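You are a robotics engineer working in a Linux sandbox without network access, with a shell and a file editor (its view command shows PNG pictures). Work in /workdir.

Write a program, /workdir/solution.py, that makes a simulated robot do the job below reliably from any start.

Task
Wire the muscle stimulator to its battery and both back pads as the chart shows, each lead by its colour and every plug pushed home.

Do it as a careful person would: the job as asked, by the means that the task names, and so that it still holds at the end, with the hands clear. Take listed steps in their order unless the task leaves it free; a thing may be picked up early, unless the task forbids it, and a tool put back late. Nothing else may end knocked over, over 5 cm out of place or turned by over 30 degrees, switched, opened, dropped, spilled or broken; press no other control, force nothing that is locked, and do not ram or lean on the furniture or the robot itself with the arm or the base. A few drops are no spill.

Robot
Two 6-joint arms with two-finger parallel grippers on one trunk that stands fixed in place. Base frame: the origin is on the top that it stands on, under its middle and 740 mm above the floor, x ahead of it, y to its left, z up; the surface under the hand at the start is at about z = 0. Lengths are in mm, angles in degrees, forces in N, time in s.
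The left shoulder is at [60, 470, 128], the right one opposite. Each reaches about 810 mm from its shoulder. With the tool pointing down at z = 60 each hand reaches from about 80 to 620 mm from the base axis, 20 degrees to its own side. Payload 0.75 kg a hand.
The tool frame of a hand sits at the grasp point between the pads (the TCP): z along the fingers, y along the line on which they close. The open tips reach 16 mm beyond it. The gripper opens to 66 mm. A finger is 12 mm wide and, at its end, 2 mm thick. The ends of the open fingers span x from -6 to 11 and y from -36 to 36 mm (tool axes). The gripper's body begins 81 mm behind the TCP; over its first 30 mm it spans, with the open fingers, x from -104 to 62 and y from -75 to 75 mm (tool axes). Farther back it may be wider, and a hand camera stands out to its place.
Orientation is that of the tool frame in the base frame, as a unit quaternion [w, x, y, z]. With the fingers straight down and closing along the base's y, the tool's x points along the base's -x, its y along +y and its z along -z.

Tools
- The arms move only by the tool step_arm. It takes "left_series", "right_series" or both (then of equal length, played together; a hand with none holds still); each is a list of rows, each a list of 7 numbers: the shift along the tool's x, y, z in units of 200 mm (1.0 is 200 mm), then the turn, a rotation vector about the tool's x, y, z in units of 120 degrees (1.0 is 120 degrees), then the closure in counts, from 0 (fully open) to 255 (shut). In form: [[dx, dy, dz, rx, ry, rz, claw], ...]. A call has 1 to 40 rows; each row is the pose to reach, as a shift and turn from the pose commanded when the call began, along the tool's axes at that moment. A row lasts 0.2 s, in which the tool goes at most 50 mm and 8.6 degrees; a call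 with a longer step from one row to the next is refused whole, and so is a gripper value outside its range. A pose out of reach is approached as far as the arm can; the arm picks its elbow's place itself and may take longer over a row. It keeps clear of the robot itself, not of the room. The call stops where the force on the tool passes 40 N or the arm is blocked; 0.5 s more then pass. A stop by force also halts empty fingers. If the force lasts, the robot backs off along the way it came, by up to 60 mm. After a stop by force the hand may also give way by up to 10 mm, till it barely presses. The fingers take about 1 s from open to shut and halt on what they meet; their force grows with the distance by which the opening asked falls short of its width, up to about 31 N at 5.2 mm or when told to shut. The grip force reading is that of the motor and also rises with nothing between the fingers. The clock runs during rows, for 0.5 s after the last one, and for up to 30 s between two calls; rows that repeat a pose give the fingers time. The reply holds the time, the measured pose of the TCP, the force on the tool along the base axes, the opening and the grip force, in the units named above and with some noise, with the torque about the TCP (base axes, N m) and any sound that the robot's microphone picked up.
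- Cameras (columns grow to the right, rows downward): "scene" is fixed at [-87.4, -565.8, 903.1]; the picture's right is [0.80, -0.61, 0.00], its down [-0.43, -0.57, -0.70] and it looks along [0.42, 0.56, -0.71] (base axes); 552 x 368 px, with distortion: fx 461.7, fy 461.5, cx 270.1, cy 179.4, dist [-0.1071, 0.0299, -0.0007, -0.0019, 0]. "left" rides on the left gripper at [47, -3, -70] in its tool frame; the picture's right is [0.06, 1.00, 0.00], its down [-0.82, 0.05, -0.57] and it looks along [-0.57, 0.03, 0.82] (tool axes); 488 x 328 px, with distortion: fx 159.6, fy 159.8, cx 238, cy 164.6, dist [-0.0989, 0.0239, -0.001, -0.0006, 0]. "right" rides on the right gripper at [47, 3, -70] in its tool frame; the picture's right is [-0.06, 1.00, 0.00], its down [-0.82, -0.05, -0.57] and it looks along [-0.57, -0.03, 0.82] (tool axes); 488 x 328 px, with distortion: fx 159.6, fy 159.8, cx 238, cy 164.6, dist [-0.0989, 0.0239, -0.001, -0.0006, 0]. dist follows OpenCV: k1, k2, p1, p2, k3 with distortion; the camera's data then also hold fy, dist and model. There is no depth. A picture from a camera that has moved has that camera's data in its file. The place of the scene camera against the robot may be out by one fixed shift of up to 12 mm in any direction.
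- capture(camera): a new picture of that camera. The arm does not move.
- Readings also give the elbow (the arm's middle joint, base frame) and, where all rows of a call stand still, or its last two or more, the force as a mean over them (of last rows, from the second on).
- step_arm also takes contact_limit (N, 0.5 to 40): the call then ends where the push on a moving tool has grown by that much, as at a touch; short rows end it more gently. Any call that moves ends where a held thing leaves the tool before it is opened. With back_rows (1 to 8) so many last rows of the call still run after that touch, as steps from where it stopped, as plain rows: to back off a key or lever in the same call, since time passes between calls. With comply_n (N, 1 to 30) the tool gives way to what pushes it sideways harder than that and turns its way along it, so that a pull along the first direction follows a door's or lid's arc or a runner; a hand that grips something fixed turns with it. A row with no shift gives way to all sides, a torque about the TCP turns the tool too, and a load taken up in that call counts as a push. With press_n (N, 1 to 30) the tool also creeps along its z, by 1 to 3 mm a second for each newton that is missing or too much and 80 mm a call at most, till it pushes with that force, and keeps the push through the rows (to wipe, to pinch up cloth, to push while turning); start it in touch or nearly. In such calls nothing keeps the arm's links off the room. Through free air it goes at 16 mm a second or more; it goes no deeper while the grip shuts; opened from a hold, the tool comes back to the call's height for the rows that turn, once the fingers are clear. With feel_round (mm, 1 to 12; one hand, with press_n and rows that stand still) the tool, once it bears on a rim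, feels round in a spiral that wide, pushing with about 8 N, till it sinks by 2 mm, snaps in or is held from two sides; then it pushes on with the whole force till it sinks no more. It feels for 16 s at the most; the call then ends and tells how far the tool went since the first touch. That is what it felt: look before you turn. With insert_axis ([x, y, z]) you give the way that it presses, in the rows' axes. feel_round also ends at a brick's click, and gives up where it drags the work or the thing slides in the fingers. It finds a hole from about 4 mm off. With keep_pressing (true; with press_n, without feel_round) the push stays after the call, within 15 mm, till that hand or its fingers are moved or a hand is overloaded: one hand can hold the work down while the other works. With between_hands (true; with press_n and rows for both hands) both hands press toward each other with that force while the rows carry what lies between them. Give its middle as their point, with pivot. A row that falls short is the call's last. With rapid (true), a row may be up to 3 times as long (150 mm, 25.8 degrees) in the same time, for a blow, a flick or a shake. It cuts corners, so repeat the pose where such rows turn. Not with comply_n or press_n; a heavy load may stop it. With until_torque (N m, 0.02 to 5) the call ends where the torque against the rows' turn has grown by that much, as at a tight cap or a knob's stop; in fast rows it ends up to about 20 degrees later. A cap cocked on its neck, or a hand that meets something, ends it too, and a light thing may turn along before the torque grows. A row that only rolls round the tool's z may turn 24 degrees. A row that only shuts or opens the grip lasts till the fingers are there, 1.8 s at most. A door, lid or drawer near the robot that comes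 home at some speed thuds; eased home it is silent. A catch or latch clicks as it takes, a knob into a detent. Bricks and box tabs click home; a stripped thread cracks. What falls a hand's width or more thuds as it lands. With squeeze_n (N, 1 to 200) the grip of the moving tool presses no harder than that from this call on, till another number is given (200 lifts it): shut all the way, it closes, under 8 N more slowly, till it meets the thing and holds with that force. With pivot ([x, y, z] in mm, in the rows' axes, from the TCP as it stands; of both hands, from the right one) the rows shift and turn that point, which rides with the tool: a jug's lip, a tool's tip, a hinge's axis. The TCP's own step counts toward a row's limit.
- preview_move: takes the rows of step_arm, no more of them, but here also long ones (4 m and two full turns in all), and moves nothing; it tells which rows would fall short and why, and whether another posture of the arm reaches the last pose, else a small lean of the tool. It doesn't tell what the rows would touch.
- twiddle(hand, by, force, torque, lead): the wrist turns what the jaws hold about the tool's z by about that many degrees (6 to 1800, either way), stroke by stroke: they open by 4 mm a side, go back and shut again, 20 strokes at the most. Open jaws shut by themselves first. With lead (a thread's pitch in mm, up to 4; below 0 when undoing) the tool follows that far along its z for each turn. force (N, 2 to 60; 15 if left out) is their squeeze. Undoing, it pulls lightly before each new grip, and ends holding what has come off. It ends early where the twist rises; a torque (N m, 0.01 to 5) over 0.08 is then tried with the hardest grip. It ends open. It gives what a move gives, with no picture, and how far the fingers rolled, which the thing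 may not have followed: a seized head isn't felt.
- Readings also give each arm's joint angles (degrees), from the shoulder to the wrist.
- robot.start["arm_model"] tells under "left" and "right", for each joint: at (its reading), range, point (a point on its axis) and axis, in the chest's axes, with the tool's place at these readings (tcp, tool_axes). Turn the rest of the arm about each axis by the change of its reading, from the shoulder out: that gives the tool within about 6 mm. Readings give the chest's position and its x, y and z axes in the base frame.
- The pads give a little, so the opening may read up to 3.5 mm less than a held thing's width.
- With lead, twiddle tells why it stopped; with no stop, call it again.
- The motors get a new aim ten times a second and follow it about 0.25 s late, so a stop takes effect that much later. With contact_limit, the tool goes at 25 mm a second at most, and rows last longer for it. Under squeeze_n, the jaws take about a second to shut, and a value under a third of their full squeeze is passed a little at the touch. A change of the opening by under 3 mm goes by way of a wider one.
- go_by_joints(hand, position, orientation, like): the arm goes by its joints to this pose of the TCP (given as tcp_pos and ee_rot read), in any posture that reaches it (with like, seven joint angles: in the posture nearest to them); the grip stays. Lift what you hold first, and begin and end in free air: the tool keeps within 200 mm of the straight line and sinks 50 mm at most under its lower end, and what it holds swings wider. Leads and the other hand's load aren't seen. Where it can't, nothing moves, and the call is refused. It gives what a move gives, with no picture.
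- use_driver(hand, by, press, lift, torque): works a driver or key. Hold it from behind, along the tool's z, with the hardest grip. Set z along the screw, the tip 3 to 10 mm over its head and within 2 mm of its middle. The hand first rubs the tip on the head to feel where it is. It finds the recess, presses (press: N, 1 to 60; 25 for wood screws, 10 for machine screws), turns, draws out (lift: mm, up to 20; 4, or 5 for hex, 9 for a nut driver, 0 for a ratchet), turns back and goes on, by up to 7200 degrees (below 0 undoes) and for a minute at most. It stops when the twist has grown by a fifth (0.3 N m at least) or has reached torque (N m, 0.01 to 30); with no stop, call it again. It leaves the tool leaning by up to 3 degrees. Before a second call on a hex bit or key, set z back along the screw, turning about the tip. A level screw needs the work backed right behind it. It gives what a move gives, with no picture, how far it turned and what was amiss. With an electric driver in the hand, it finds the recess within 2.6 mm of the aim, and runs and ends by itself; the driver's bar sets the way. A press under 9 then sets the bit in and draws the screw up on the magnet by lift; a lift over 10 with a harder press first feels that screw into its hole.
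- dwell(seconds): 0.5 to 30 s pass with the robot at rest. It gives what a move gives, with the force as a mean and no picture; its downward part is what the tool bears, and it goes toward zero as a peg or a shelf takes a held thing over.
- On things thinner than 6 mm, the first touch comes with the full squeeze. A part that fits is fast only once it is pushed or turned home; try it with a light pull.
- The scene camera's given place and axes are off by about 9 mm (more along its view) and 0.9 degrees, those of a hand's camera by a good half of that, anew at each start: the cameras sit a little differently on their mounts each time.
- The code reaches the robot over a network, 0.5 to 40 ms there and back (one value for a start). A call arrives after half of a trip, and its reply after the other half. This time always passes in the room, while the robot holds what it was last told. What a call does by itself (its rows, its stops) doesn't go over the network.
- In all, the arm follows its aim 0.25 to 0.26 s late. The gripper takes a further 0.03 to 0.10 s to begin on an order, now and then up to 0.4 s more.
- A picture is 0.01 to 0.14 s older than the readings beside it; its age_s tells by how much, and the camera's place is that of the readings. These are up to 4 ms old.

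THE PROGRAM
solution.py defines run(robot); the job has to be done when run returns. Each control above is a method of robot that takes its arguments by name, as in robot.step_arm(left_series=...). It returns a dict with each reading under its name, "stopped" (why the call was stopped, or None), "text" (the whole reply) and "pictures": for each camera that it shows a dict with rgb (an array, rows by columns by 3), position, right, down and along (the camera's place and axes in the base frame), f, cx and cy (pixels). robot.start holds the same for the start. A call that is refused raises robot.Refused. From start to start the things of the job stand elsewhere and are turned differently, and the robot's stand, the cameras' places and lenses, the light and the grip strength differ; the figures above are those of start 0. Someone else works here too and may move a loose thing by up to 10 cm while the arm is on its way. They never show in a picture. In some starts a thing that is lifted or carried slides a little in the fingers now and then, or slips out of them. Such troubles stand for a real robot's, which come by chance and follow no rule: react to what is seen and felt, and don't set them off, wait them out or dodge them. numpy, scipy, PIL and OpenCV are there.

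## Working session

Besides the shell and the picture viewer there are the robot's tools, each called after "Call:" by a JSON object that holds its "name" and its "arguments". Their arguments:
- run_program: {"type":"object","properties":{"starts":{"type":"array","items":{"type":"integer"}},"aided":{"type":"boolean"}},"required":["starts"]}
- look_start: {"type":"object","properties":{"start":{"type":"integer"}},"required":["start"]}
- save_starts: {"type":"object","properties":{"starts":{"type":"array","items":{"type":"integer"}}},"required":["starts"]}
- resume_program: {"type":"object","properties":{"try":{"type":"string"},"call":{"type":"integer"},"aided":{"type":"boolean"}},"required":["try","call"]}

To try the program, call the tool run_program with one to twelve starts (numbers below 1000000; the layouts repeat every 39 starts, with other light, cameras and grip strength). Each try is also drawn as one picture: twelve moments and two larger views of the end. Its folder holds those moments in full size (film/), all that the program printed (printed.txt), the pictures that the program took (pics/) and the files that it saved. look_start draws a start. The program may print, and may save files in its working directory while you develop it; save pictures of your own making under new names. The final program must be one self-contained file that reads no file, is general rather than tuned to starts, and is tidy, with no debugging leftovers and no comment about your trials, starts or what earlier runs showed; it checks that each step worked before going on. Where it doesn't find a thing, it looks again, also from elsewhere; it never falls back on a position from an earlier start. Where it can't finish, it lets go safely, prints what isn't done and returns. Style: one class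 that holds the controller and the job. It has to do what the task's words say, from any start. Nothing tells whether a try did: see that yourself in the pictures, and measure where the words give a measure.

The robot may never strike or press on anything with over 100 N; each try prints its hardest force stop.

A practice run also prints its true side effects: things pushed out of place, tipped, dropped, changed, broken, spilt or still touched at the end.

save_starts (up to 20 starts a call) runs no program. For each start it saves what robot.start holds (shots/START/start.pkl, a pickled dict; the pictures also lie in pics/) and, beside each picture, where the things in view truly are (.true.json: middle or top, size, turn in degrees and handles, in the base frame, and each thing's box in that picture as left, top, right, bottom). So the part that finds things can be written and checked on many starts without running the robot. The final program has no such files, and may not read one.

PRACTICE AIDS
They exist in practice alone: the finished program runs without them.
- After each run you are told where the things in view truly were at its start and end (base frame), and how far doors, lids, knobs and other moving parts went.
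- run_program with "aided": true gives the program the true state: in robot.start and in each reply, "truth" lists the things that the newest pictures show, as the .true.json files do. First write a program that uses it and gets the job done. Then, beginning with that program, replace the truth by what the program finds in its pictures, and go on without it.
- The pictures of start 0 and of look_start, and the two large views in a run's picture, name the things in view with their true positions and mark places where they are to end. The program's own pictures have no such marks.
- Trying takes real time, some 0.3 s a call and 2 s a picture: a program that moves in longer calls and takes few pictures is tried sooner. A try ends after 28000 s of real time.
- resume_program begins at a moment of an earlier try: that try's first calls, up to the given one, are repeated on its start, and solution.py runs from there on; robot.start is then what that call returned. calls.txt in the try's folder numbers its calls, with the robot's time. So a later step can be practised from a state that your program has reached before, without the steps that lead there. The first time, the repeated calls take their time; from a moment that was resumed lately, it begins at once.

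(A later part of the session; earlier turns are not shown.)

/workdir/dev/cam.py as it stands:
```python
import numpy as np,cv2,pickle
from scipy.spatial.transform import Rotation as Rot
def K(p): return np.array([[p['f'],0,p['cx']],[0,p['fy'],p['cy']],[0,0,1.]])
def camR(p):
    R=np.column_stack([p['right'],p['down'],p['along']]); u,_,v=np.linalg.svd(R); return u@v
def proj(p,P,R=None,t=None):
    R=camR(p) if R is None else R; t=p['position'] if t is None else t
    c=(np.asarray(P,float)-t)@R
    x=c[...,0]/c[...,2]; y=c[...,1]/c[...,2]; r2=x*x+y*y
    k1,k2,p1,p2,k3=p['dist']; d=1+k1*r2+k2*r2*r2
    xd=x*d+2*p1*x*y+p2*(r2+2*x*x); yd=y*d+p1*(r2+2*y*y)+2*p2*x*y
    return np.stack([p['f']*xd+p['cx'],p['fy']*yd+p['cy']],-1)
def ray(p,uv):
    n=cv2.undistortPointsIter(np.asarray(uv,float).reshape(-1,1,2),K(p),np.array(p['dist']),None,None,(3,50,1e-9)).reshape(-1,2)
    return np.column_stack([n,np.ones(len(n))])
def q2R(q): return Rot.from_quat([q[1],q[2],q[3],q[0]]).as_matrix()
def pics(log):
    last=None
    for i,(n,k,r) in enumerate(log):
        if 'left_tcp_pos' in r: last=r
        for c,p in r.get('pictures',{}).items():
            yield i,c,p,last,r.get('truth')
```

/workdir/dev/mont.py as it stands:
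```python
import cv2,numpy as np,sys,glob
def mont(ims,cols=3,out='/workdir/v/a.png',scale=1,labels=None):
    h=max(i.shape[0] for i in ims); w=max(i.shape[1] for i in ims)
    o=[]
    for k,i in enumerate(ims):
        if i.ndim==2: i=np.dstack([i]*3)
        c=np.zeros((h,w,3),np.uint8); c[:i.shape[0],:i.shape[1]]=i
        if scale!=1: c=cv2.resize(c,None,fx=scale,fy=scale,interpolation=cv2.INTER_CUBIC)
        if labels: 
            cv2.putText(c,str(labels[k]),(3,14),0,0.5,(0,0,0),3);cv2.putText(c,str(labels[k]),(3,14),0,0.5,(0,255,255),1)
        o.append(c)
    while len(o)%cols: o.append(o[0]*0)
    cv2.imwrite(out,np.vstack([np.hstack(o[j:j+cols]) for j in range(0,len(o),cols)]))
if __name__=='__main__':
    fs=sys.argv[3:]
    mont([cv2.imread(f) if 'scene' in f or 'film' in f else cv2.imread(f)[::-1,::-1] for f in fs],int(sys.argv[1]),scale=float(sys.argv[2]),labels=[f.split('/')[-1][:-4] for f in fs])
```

```bash
cd /workdir/dev && cat > t2.py <<'E'
from cam import *; from kin import *
np.set_printoptions(precision=2,suppress=True,linewidth=200)
for st in (0,2):
  log=pickle.load(open(f'/workdir/runs/004_start{st}/log.pkl','rb'))
  for h in ('left',):
    kin=Kin(log[0][2]['arm_model'][h]); qp=None;qcp=None
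    for i,(n,k,r) in enumerate(log):
        if h+'_tcp_pos' not in r or i<2: continue
        if 'cmd' in k: cmd=k['cmd'][h]
        q=np.radians(np.array(r[h+'_joint angles'])[J])
        p,R=kin.fk(q)
        qc=kin.ik(*cmd,q)
        if qp is not None and (i>112 and st==0 or i<60 and i>28): print(i,n[:4],'fk',np.round(np.linalg.norm(p-r[h+'_tcp_pos']),1),'err',np.degrees(q-qc),'moved',np.round(np.degrees(q-qp),1),'dp',np.round(r[h+'_tcp_pos']-cmd[0],1))
        qp=q;qcp=qc
log=pickle.load(open(f'/workdir/runs/004_start0/log.pkl','rb'))
print([(k['left_series'][-1][-1],r['left_gripper_width'],r['left_gripper_force']) for n,k,r in log[5:28] if n=='step_arm'])
E
python3 t2.py; cd ..; python3 dev/mont.py 4 1 $(ls runs/004_start2/pics/*left.png | sed -n '3,8p;16,17p')
```

```text
30 step fk 0.2 err [ 0.26  0.19  0.86 -0.26  0.19  0.55] moved [-40.6   9.2   0.6  34.8 -44.1 -65.1] dp [-6.1  1.3 -5.5]
33 step fk 0.1 err [ 0.3   0.14  1.02 -0.12 -0.46  0.28] moved [ -2.2  11.9 -20.2  25.5  34.3 -26.6] dp [-5.4  0.3 -5. ]
36 step fk 0.1 err [-0.64  0.73  0.03  0.47 -0.23 -0.73] moved [ 13.6 -22.6  11.3 -16.9   4.7  21.1] dp [-0.   0.8 -3. ]
39 step fk 0.4 err [-0.34 -0.08 -0.06  0.86  0.45 -0.94] moved [ 11.5  -5.2   5.6 -14.9 -37.1   3.6] dp [ 0.1  2.  -0.2]
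42 step fk 0.5 err [-0.18  0.05  1.07 -0.08 -0.31 -0.42] moved [ 3.2 25.8 -7.5 -7.2  8.3 30.5] dp [-3.9  4.7 -5.2]
45 step fk 0.4 err [ 0.19 -0.01  1.13 -0.19 -0.3   0.57] moved [-12.1   2.9  -9.9  38.   18.2 -40.9] dp [-5.6  2.5 -4.8]
48 step fk 0.1 err [-0.17  0.94  0.02 -0.2  -0.21  0.3 ] moved [ 20.5 -17.    7.9 -16.3   2.   32.4] dp [ 0.9  0.5 -3.8]
51 step fk 0.5 err [-0.07 -0.03 -0.12  1.31 -0.04 -1.52] moved [  3.4  -0.1   5.4 -47.4 -28.7  31.1] dp [-0.9 -0.3 -0.6]
54 step fk 0.4 err [ 0.1   0.3   0.96  0.15 -0.29  0.02] moved [ -1.6  20.7 -11.7  31.3  13.9 -18.9] dp [-4.8  3.7 -6.7]
57 step fk 0.2 err [ 0.27  0.43  0.85  0.13 -0.05  0.06] moved [ -9.8  11.2 -19.4  37.2  21.4 -27.3] dp [-5.8  2.6 -6.1]
114 step fk 0.4 err [-0.03  0.71  0.59  0.02  0.36 -0.09] moved [ 0.   0.  -0.3  0.7  0.   0.1] dp [-3.4  4.6 -7.2]
115 step fk 0.6 err [ 0.53  0.89  0.43 -0.16  0.19  0.63] moved [-0.2  0.  -0.1  0.2  0.  -1.6] dp [-4.5  2.1 -7.1]
116 step fk 0.6 err [-0.04  0.92  0.55  0.56 -0.26 -0.6 ] moved [-0.1  0.   0.  -0.8  0.4  0.2] dp [-3.7  2.8 -8.5]
117 step fk 0.4 err [ 0.16  0.63 -0.05  0.    0.59  0.23] moved [-4.9 -0.4  5.8 -1.  -8.6 -0.3] dp [-2.1  1.8 -3.7]
118 step fk 0.3 err [-0.34  0.13  1.43 -0.15 -0.4  -0.19] moved [ 5.1  0.  -5.1  0.3  8.1  2.4] dp [-3.9  7.6 -7.6]
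119 step fk 0.1 err [-0.38  0.16  1.   -0.43 -0.22  0.41] moved [ 0.1  0.2 -0.1  0.2  0.   0.1] dp [-1.5  6.5 -5.4]
120 dwel fk 0.4 err [-0.38  0.16  1.   -0.43 -0.22  0.41] moved [0. 0. 0. 0. 0. 0.] dp [-1.6  6.1 -5.4]
121 step fk 0.4 err [ 0.44  0.35  0.44 -0.23  0.15  0.65] moved [-0.6  0.2  0.   1.2 -2.  -0.9] dp [-3.5  1.1 -3.9]
122 step fk 0.4 err [-0.47 -0.07  0.25  0.73 -0.06 -0.6 ] moved [ 2.5  0.9  0.  -2.7  1.3  3.6] dp [-0.7  2.3 -1.6]
123 step fk 0.3 err [ 0.39  0.91  1.09 -0.3  -0.18  0.3 ] moved [-1.4  0.1 -0.3  1.9  0.6 -3.1] dp [ -6.    4.7 -10.1]
124 step fk 0.6 err [-0.35  1.11  0.83  0.15 -0.1  -0.3 ] moved [ 1.  -0.1 -0.1 -1.2  1.1  2.2] dp [ -3.1   6.8 -10.6]
125 step fk 0.4 err [ 0.54  0.65  0.2  -0.27  0.46  0.6 ] moved [-0.7  0.   0.   1.2 -1.9 -4.6] dp [-3.5  1.5 -5. ]
126 step fk 0.3 err [-0.47  0.89 -0.24  0.57  0.26 -0.7 ] moved [ 2.7  0.   2.2 -6.3 -2.5  9.1] dp [ 0.5  2.3 -4.5]
127 dwel fk 0.2 err [-0.37  0.89 -0.14  0.27  0.26 -0.5 ] moved [ 0.1  0.   0.1 -0.3  0.   0.2] dp [ 0.7  2.6 -4.6]
128 step fk 0.1 err [ 0.31  1.06  1.07 -0.09 -0.34  0.17] moved [-2.7 -0.4 -1.7  6.4  3.5 -6.6] dp [ -5.6   4.4 -10.8]
129 step fk 0.8 err [ 0.44  0.36  0.82 -0.22  0.26  0.38] moved [-0.4 -0.1 -0.5 -0.8 -0.4  0.6] dp [-5.7  3.8 -6.5]
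130 step fk 0.2 err [-0.22  1.19 -0.01  0.79  0.09 -1.16] moved [ 0.  -0.3  0.9 -0.8 -2.5  2.4] dp [-1.7  1.6 -7.1]
131 step fk 0.3 err [ 0.16  0.83  1.15  0.16 -0.24  0.18] moved [ -8.2  -0.5  -2.4  13.5   3.4 -23.4] dp [ -6.4   4.2 -10.5]
132 step fk 0.5 err [-0.29  0.14  0.11  0.64 -0.05 -0.54] moved [  7.4   0.2   0.6 -10.3  -0.2  19. ] dp [-0.9  0.8 -1.8]
133 step fk 0.3 err [ 0.11  0.36  0.24 -0.29  0.06  0.5 ] moved [ 1.   0.3  0.  -1.5 -0.3  1.4] dp [-1.2  1.9 -3.1]
134 dwel fk 0.5 err [ 0.11  0.36  0.24 -0.39  0.06  0.5 ] moved [ 0.   0.   0.  -0.1  0.   0. ] dp [-1.2  2.  -3.2]
135 step fk 0.2 err [ 0.48  0.01  1.49 -0.47 -0.52 -0.06] moved [-0.2  0.8 -0.1  1.8  0.2  0. ] dp [-6.3  4.3 -6.5]
136 step fk 0.5 err [0.44 0.22 0.92 0.07 0.08 0.68] moved [-0.2  2.3 -2.2 -1.7  2.5 -3.6] dp [-6.   3.7 -5.9]
137 step fk 0.4 err [ 0.06  1.21 -0.06 -0.03  0.31 -0.14] moved [-0.1 -2.6  2.6 -0.3 -2.8  3.1] dp [-1.6  1.5 -6.7]
138 step fk 0.1 err [ 0.35  0.36  0.14 -0.03  0.08  0.  ] moved [-0.3  0.   0.6  0.4 -1.1  0.3] dp [-2.2 -0.1 -2.8]
139 step fk 0.3 err [-0.37  1.23  0.85  0.06 -0.02  0.27] moved [ 0.4  0.  -2.   2.7  3.9 -2.7] dp [ -2.9   6.5 -11. ]
140 step fk 0.4 err [-0.26  1.23 -0.31  0.27  0.41 -0.17] moved [ 1.6 -3.3  5.8 -5.6 -6.6  7.3] dp [ 0.1  1.7 -5.4]
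141 dwel fk 0.4 err [-0.26  1.13 -0.21  0.27  0.31 -0.17] moved [ 0.  -0.1  0.1  0.  -0.1  0. ] dp [-0.1  2.  -5.6]
30 step fk 0.6 err [ 0.69  0.4   1.4  -0.98 -0.3   1.63] moved [-13.4  21.9  -3.3  29.1 -10.4 -41. ] dp [-8.  -0.4 -8.4]
33 step fk 0.2 err [ 0.56  0.1   1.1  -0.14 -0.28  0.43] moved [ -7.7  14.  -19.1  27.8  32.3 -33.8] dp [-6.7 -1.  -4.8]
36 step fk 0.0 err [ 0.08  0.43  0.35  0.05 -0.21  0.63] moved [  7.9 -31.   13.5 -10.7  -3.7   0.9] dp [-1.3 -0.1 -3.4]
39 step fk 0.3 err [-0.13  0.02  0.98  0.41 -0.26 -0.25] moved [ 45.3  22.   -8.6 -46.6  10.8  97.9] dp [-3.   4.5 -6.1]
42 step fk 0.4 err [ 0.37  0.03  0.07 -0.13  0.29  0.66] moved [-15.9   6.8   4.2   6.7 -32.8 -17.9] dp [-1.6 -0.6 -0.5]
45 step fk 0.7 err [ 0.43  0.38  0.77 -0.31  0.08  0.44] moved [-15.3   9.  -16.   51.3  24.1 -54.6] dp [-5.3  1.7 -4.8]
48 step fk 0.5 err [ 0.24  0.72 -0.02 -0.1   0.01  0.35] moved [ 16.8 -29.1  15.2 -19.2  -0.6  22.6] dp [-0.3 -0.7 -2.1]
51 step fk 0.4 err [-0.23  0.36  0.89  0.44 -0.41  0.09] moved [ 26.2  25.8 -12.5 -42.6  15.9  65.8] dp [-1.8  4.1 -7. ]
54 step fk 0.2 err [ 0.41 -0.01  0.2   0.19  0.19  0.2 ] moved [-16.    4.6   2.5  13.6 -33.9 -23.4] dp [-2.7  0.  -1.2]
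57 step fk 0.2 err [ 0.31  0.16  0.71 -0.1   0.14  0.1 ] moved [-14.5   6.2 -15.8  45.3  22.3 -56.5] dp [-5.   2.5 -4.1]
[(0.0, 66.1, 0.0), (60.0, 49.9, 0.1), (120.0, 35.1, 0.1), (160.0, 24.9, 0.0), (195.0, 15.9, 0.1), (255.0, 0.0, 24.0), (0.0, 66.1, 0.1), (0.0, 66.1, 0.0)]
```

View /workdir/v/a.png

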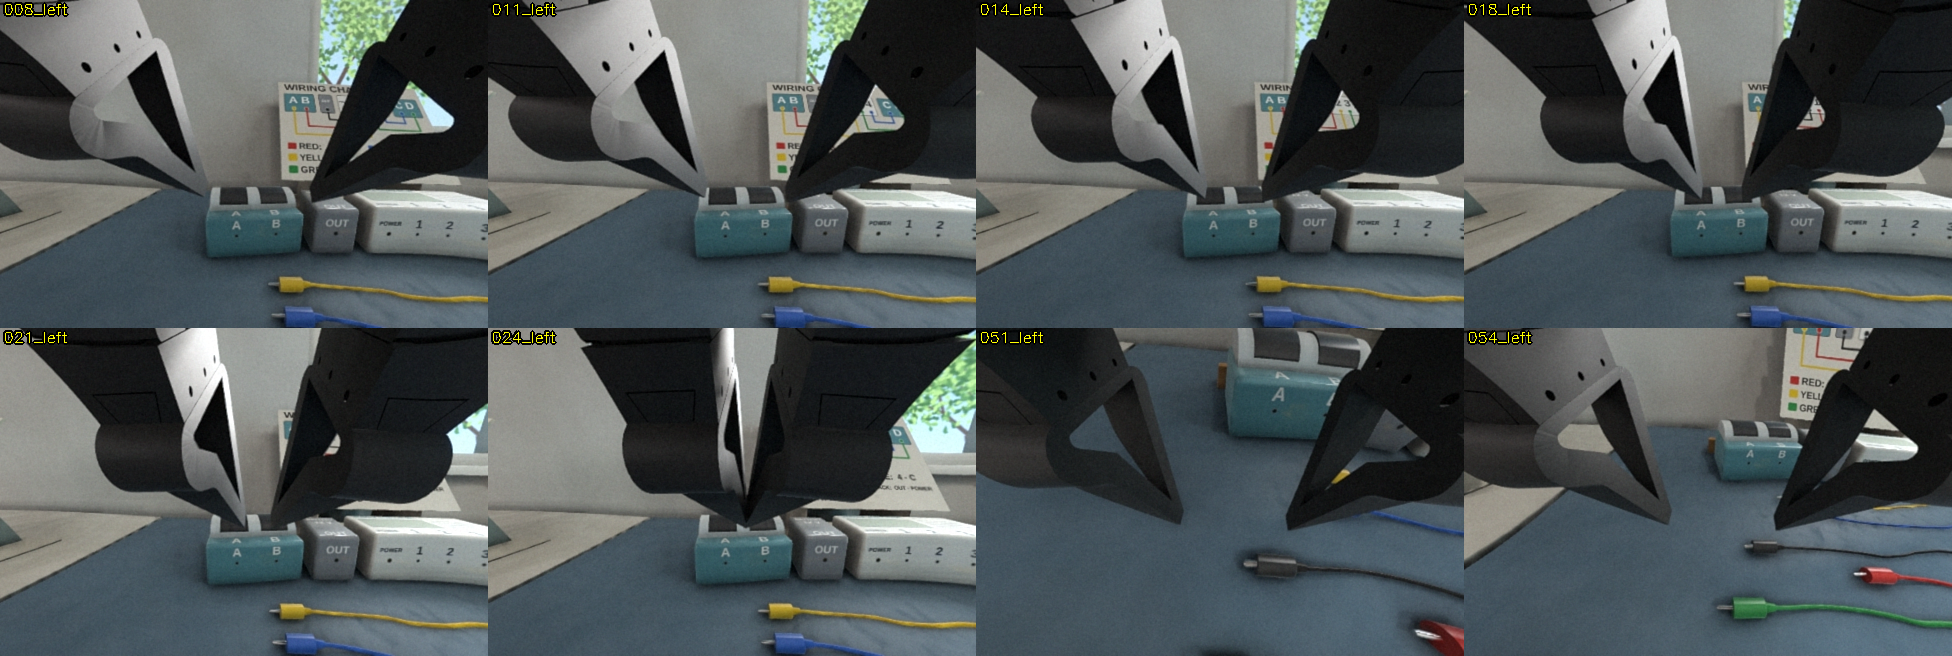

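```bash
cd /workdir/dev && cat > t3.py <<'E'
from cam import *; from kin import *
from scipy.optimize import least_squares
np.set_printoptions(precision=2,suppress=True,linewidth=200)
def cmask(rgb,c):
    hsv=cv2.cvtColor(rgb,cv2.COLOR_RGB2HSV); H,S,V=[hsv[...,i].astype(int) for i in range(3)]
    return {'red':((H<8)|(H>170))&(S>110),'yellow':(H>18)&(H<35)&(S>110),'green':(H>55)&(H<82)&(S>100),'blue':(H>107)&(H<120)&(S>150)}[c]&(V>40)
OUT={}
for st in (0,2,21):
  log=pickle.load(open(f'/workdir/runs/004_start{st}/log.pkl','rb'))
  tr=log[0][2]['truth']
  plugs=[]
  for t in tr:
      if t['name'].endswith('lead'): ends=np.array(t['corners'])
      if t['name'].endswith('plug') and not t['name'].startswith('black'):
          c=np.array(t['centre']); e=ends[np.argmin(np.linalg.norm(ends-c,axis=1))]; d=(c-e)/np.linalg.norm(c-e)
          plugs.append((t['name'].split()[0],c-2*d))
  for h in ('left','right'):
    kin=Kin(log[0][2]['arm_model'][h]); obs=[]; Q={}
    mounts=[]
    for i,c,p,last,_ in pics(log):
        if c!=h: continue
        R=q2R(last[h+'_ee_rot']); mounts.append(np.r_[R.T@(p['position']-last[h+'_tcp_pos']),Rot.from_matrix(R.T@camR(p)).as_rotvec()])
    m=np.median(mounts,0); mR=rot(m[3:]); mt=m[:3]
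    for i,c,p,last,_ in pics(log):
        if c!=h: continue
        Rt=camR(p)@mR.T
        q=kin.ik(p['position']-Rt@mt,Rt,np.radians(np.array(last[h+'_joint angles'])[J])); Q[i]=q
        for col,P in plugs:
            cc=(P-p['position'])@camR(p)
            if cc[2]<50 or np.hypot(*cc[:2])/cc[2]>1.2: continue
            uv=proj(p,P); r=8*160/cc[2]
            k=int(r*1.1)|1
            mk=cv2.morphologyEx(cv2.morphologyEx(cmask(p['rgb'],col).astype(np.uint8),cv2.MORPH_CLOSE,np.ones((3,3))),cv2.MORPH_OPEN,cv2.getStructuringElement(2,(k,k)))
            n,l,s,ce=cv2.connectedComponentsWithStats(mk)
            for j in range(1,n):
                if np.linalg.norm(ce[j]-uv)<35 and s[j,4]>4*r*r and s[j,1]>0 and s[j,1]+s[j,3]<130: obs.append((q,P,ce[j],p))
    def pose(x,q):
        t,R=kin.fk(q+np.radians(x[:6])); return t+R@(mt+x[6:9]),R@rot(np.radians(x[9:12]))@mR
    def res(x):
        o=[]
        for q,P,uv,p in obs:
            t,R=pose(x,q); o.append(proj(p,P,R,t)-uv)
        return np.r_[np.ravel(o),x/np.r_[[4]*6,[5]*3,[.6]*3]]
    s=least_squares(res,np.zeros(12),loss='soft_l1')
    print(st,h,len(obs),'rms0',np.sqrt(np.mean(res(np.zeros(12))**2)).round(2),'rms',np.sqrt(np.mean(s.fun**2)).round(2),s.x,m[:3],np.degrees(m[3:]))
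    for i,q in Q.items(): OUT[st,i,h]=(q,*pose(s.x,q))
    OUT[st,h]=(mt,mR,s.x)
pickle.dump(OUT,open('rough.pkl','wb'))
E
python3 t3.py
```

```text
0 left 23 rms0 3.96 rms 1.24 [-0.61 -0.06 -0.71  0.81 -0.61  1.19  6.02  7.23 -4.61 -0.13 -0.2  -0.08] [ 47.89  -2.37 -70.6 ] [-28.08 -26.33  83.6 ]
0 right 22 rms0 16.15 rms 1.01 [-0.86  1.3  -1.52 -3.32  4.1   1.73  0.55  1.78 -5.36 -0.05  0.54  0.02] [ 46.74   3.43 -70.68] [-26.85 -28.42  90.18]
2 left 32 rms0 9.79 rms 0.75 [-0.99 -1.09  0.77  3.85 -1.31 -2.76 -1.9   3.96 -4.24 -1.26 -0.17  0.01] [ 46.71  -1.98 -70.01] [-28.07 -26.4   83.66]
2 right 26 rms0 7.29 rms 0.64 [  0.62   0.37   0.15  -1.02  -0.91   4.28   2.79   5.08 -12.74   0.81   0.82   0.03] [ 46.05   2.7  -69.92] [-26.84 -28.48  90.22]
21 left 28 rms0 7.0 rms 0.73 [-0.52 -0.67  0.49  0.63  0.08 -4.28 -0.83  1.69 -0.36 -0.5   0.2   0.05] [ 48.    -2.42 -70.72] [-28.   -26.48  83.62]
21 right 25 rms0 12.54 rms 1.14 [ 0.48  0.28  0.02 -3.32  0.59  0.03 -6.57 -6.28  0.12 -0.06  0.68  0.04] [ 46.74   3.48 -70.82] [-26.79 -28.56  90.2 ]
```

```bash
cd /workdir/dev && cat > t4.py <<'E'
from cam import *; from kin import *; from mont import mont
OUT=pickle.load(open('rough.pkl','rb'))
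def devs(log):
    D={}
    for n,k,r in log:
        for t in r.get('truth') or []:
            if t['name'] in('left back pad','right back pad','battery box','muscle stimulator'): D[t['name']]=(t['centre'][0],t['centre'][1],t['yaw']+90)
    return D
ims=[];lab=[]
for st in (2,21):
  log=pickle.load(open(f'/workdir/runs/004_start{st}/log.pkl','rb'))
  print(devs(log))
  for i,c,p,last,_ in pics(log):
    if c=='scene': continue
    q,t,R=OUT[st,i,c]
    if R[2,2]>-0.25 and i>25 and st==21: ims.append(p['rgb'][::-1,::-1,::-1]); lab.append((st,i,c))
mont(ims,4,labels=lab)
E
python3 t4.py
```

```text
{'battery box': (485.0, 128.0, 0.0), 'left back pad': (474.0, 262.0, 10.0), 'right back pad': (469.0, -289.0, -2.0), 'muscle stimulator': (485.0, -56.0, 0.0)}
{'muscle stimulator': (485.0, -6.0, 0.0), 'left back pad': (467.0, 328.0, 10.0), 'battery box': (483.0, 176.0, -4.0), 'right back pad': (485.0, -230.0, 0.0)}
```

View /workdir/v/a.png

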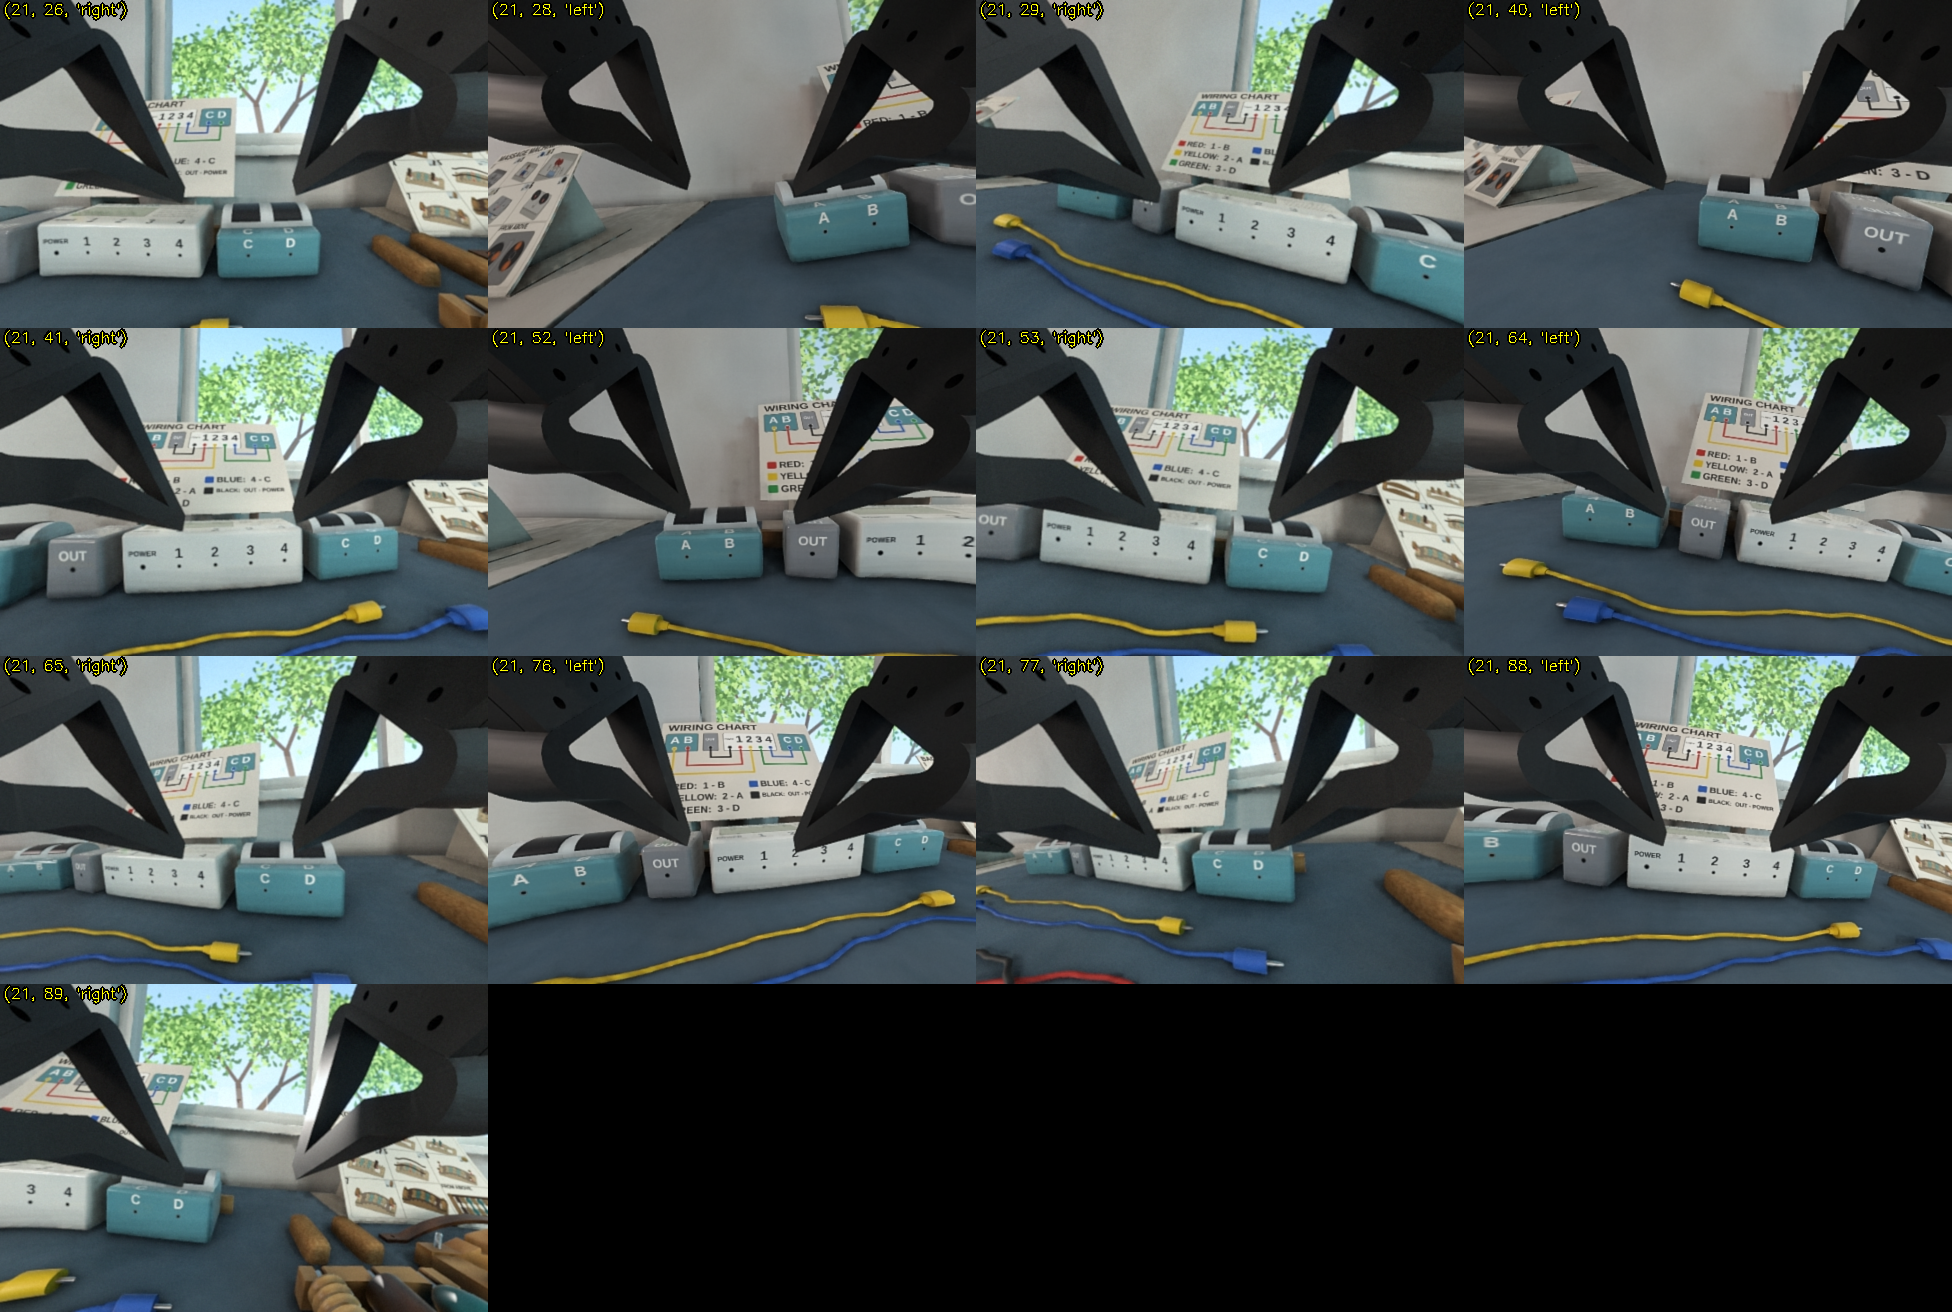

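```bash
cd /workdir/dev && cat > t5.py <<'E'
from cam import *; from kin import *; from mont import mont
OUT=pickle.load(open('rough.pkl','rb'))
log=pickle.load(open(f'/workdir/runs/004_start21/log.pkl','rb'))
D={'stim': (485.0, -6.0, 0.0), 'padl': (467.0, 328.0, 10.0), 'batt': (483.0, 176.0, -4.0), 'padr': (485.0, -230.0, 0.0)}
def rect(i,c,o,eu,ev,u0,u1,v0,v1,s=3):
    p=log[i][2]['pictures'][c]; q,t,R=OUT[21,i,c]
    u,v=np.meshgrid(np.arange(u0,u1,1/s),np.arange(v1,v0,-1/s))
    uv=proj(p,o+u[...,None]*eu+v[...,None]*ev,R,t).astype(np.float32)
    im=cv2.remap(p['rgb'][...,::-1],uv[...,0],uv[...,1],cv2.INTER_CUBIC)
    for a in range(u0,u1,10):
        for b in range(v0,v1,10):
            cv2.circle(im,(int((a-u0)*s),int((v1-b)*s)),2 if a%50==0 and b%50==0 else 0,(0,0,255),-1)
    return im
def front(i,c,d,w):
    x,y,a=D[d]; R=rot(np.array([0,0,np.radians(a)]))
    return rect(i,c,np.array([x,y,0])-50*R[:,0],-R[:,1],R[:,2],-w,w,-10,110)
a=np.hstack([front(41,'right','stim',140),front(52,'left','batt',60)]); b=np.hstack([front(52,'left','padl',100),front(53,'right','padr',100)])
cv2.imwrite('/workdir/v/a.png',np.vstack([a,b]))
E
python3 t5.py
```

```text
(no output)
```

View /workdir/v/a.png

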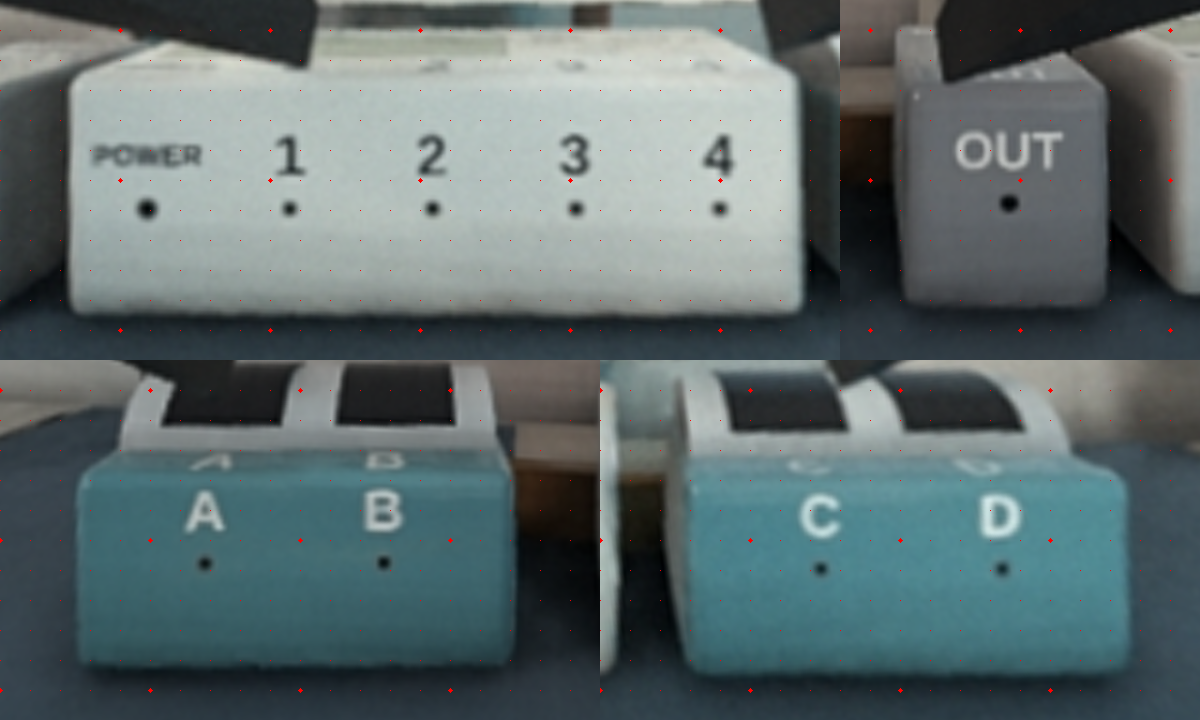

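```bash
cd /workdir/dev && cat > t6.py <<'E'
from cam import *; from kin import *; from mont import mont
from scipy.optimize import least_squares
OUT=pickle.load(open('rough.pkl','rb'))
log=pickle.load(open(f'/workdir/runs/003_start0/log.pkl','rb'))
ps=log[0][2]['pictures']['scene']; pl=log[14][2]['pictures']['left']
kin=Kin(log[0][2]['arm_model']['left']); mt,mR,x=OUT[0,'left']
t,R=kin.fk(np.radians(np.array(log[13][2]['left_joint angles'])[J]+x[:6])); t,R=t+R@(mt+x[6:9]),R@rot(np.radians(x[9:12]))@mR
def C(a):
    o=a[:3]; eu=np.array([0,-1.,0]); ev=np.array([np.sin(a[5]),0,np.cos(a[5])])
    return np.array([o-eu*a[3]/2+ev*a[4],o+eu*a[3]/2+ev*a[4],o+eu*a[3]/2,o-eu*a[3]/2]),o,eu,ev
def res(a):
    c=C(a)[0]
    return np.r_[(proj(ps,c)-(np.array([(826,33),(1188,238),(1004,576),(703,326)])-1)/3).ravel(),(proj(pl,c[[0,3]],R,t)-[(244,283),(262,198)]).ravel()]
s=least_squares(res,[530,100,100,400,280,.4]); print(s.x,np.degrees(s.x[5]),s.fun.round(1))
_,o,eu,ev=C(s.x); sc=3
u0,u1,v0,v1=-220,220,-10,310
u,v=np.meshgrid(np.arange(u0,u1,1/sc),np.arange(v1,v0,-1/sc))
uv=proj(ps,o+u[...,None]*eu+v[...,None]*ev).astype(np.float32)
im=cv2.remap(ps['rgb'][...,::-1],uv[...,0],uv[...,1],cv2.INTER_CUBIC)
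cv2.imwrite('/workdir/v/a.png',im)
E
python3 t6.py
```

```text
[487.82855912 143.57304807  95.82866377 407.41024791 295.0985406
   0.53682468] 30.757788701462157 [ 4.3  1.5 -0.1  1.6 -1.  -0.1  3.   1.   0.9  3.3  2.8  0.8]
```

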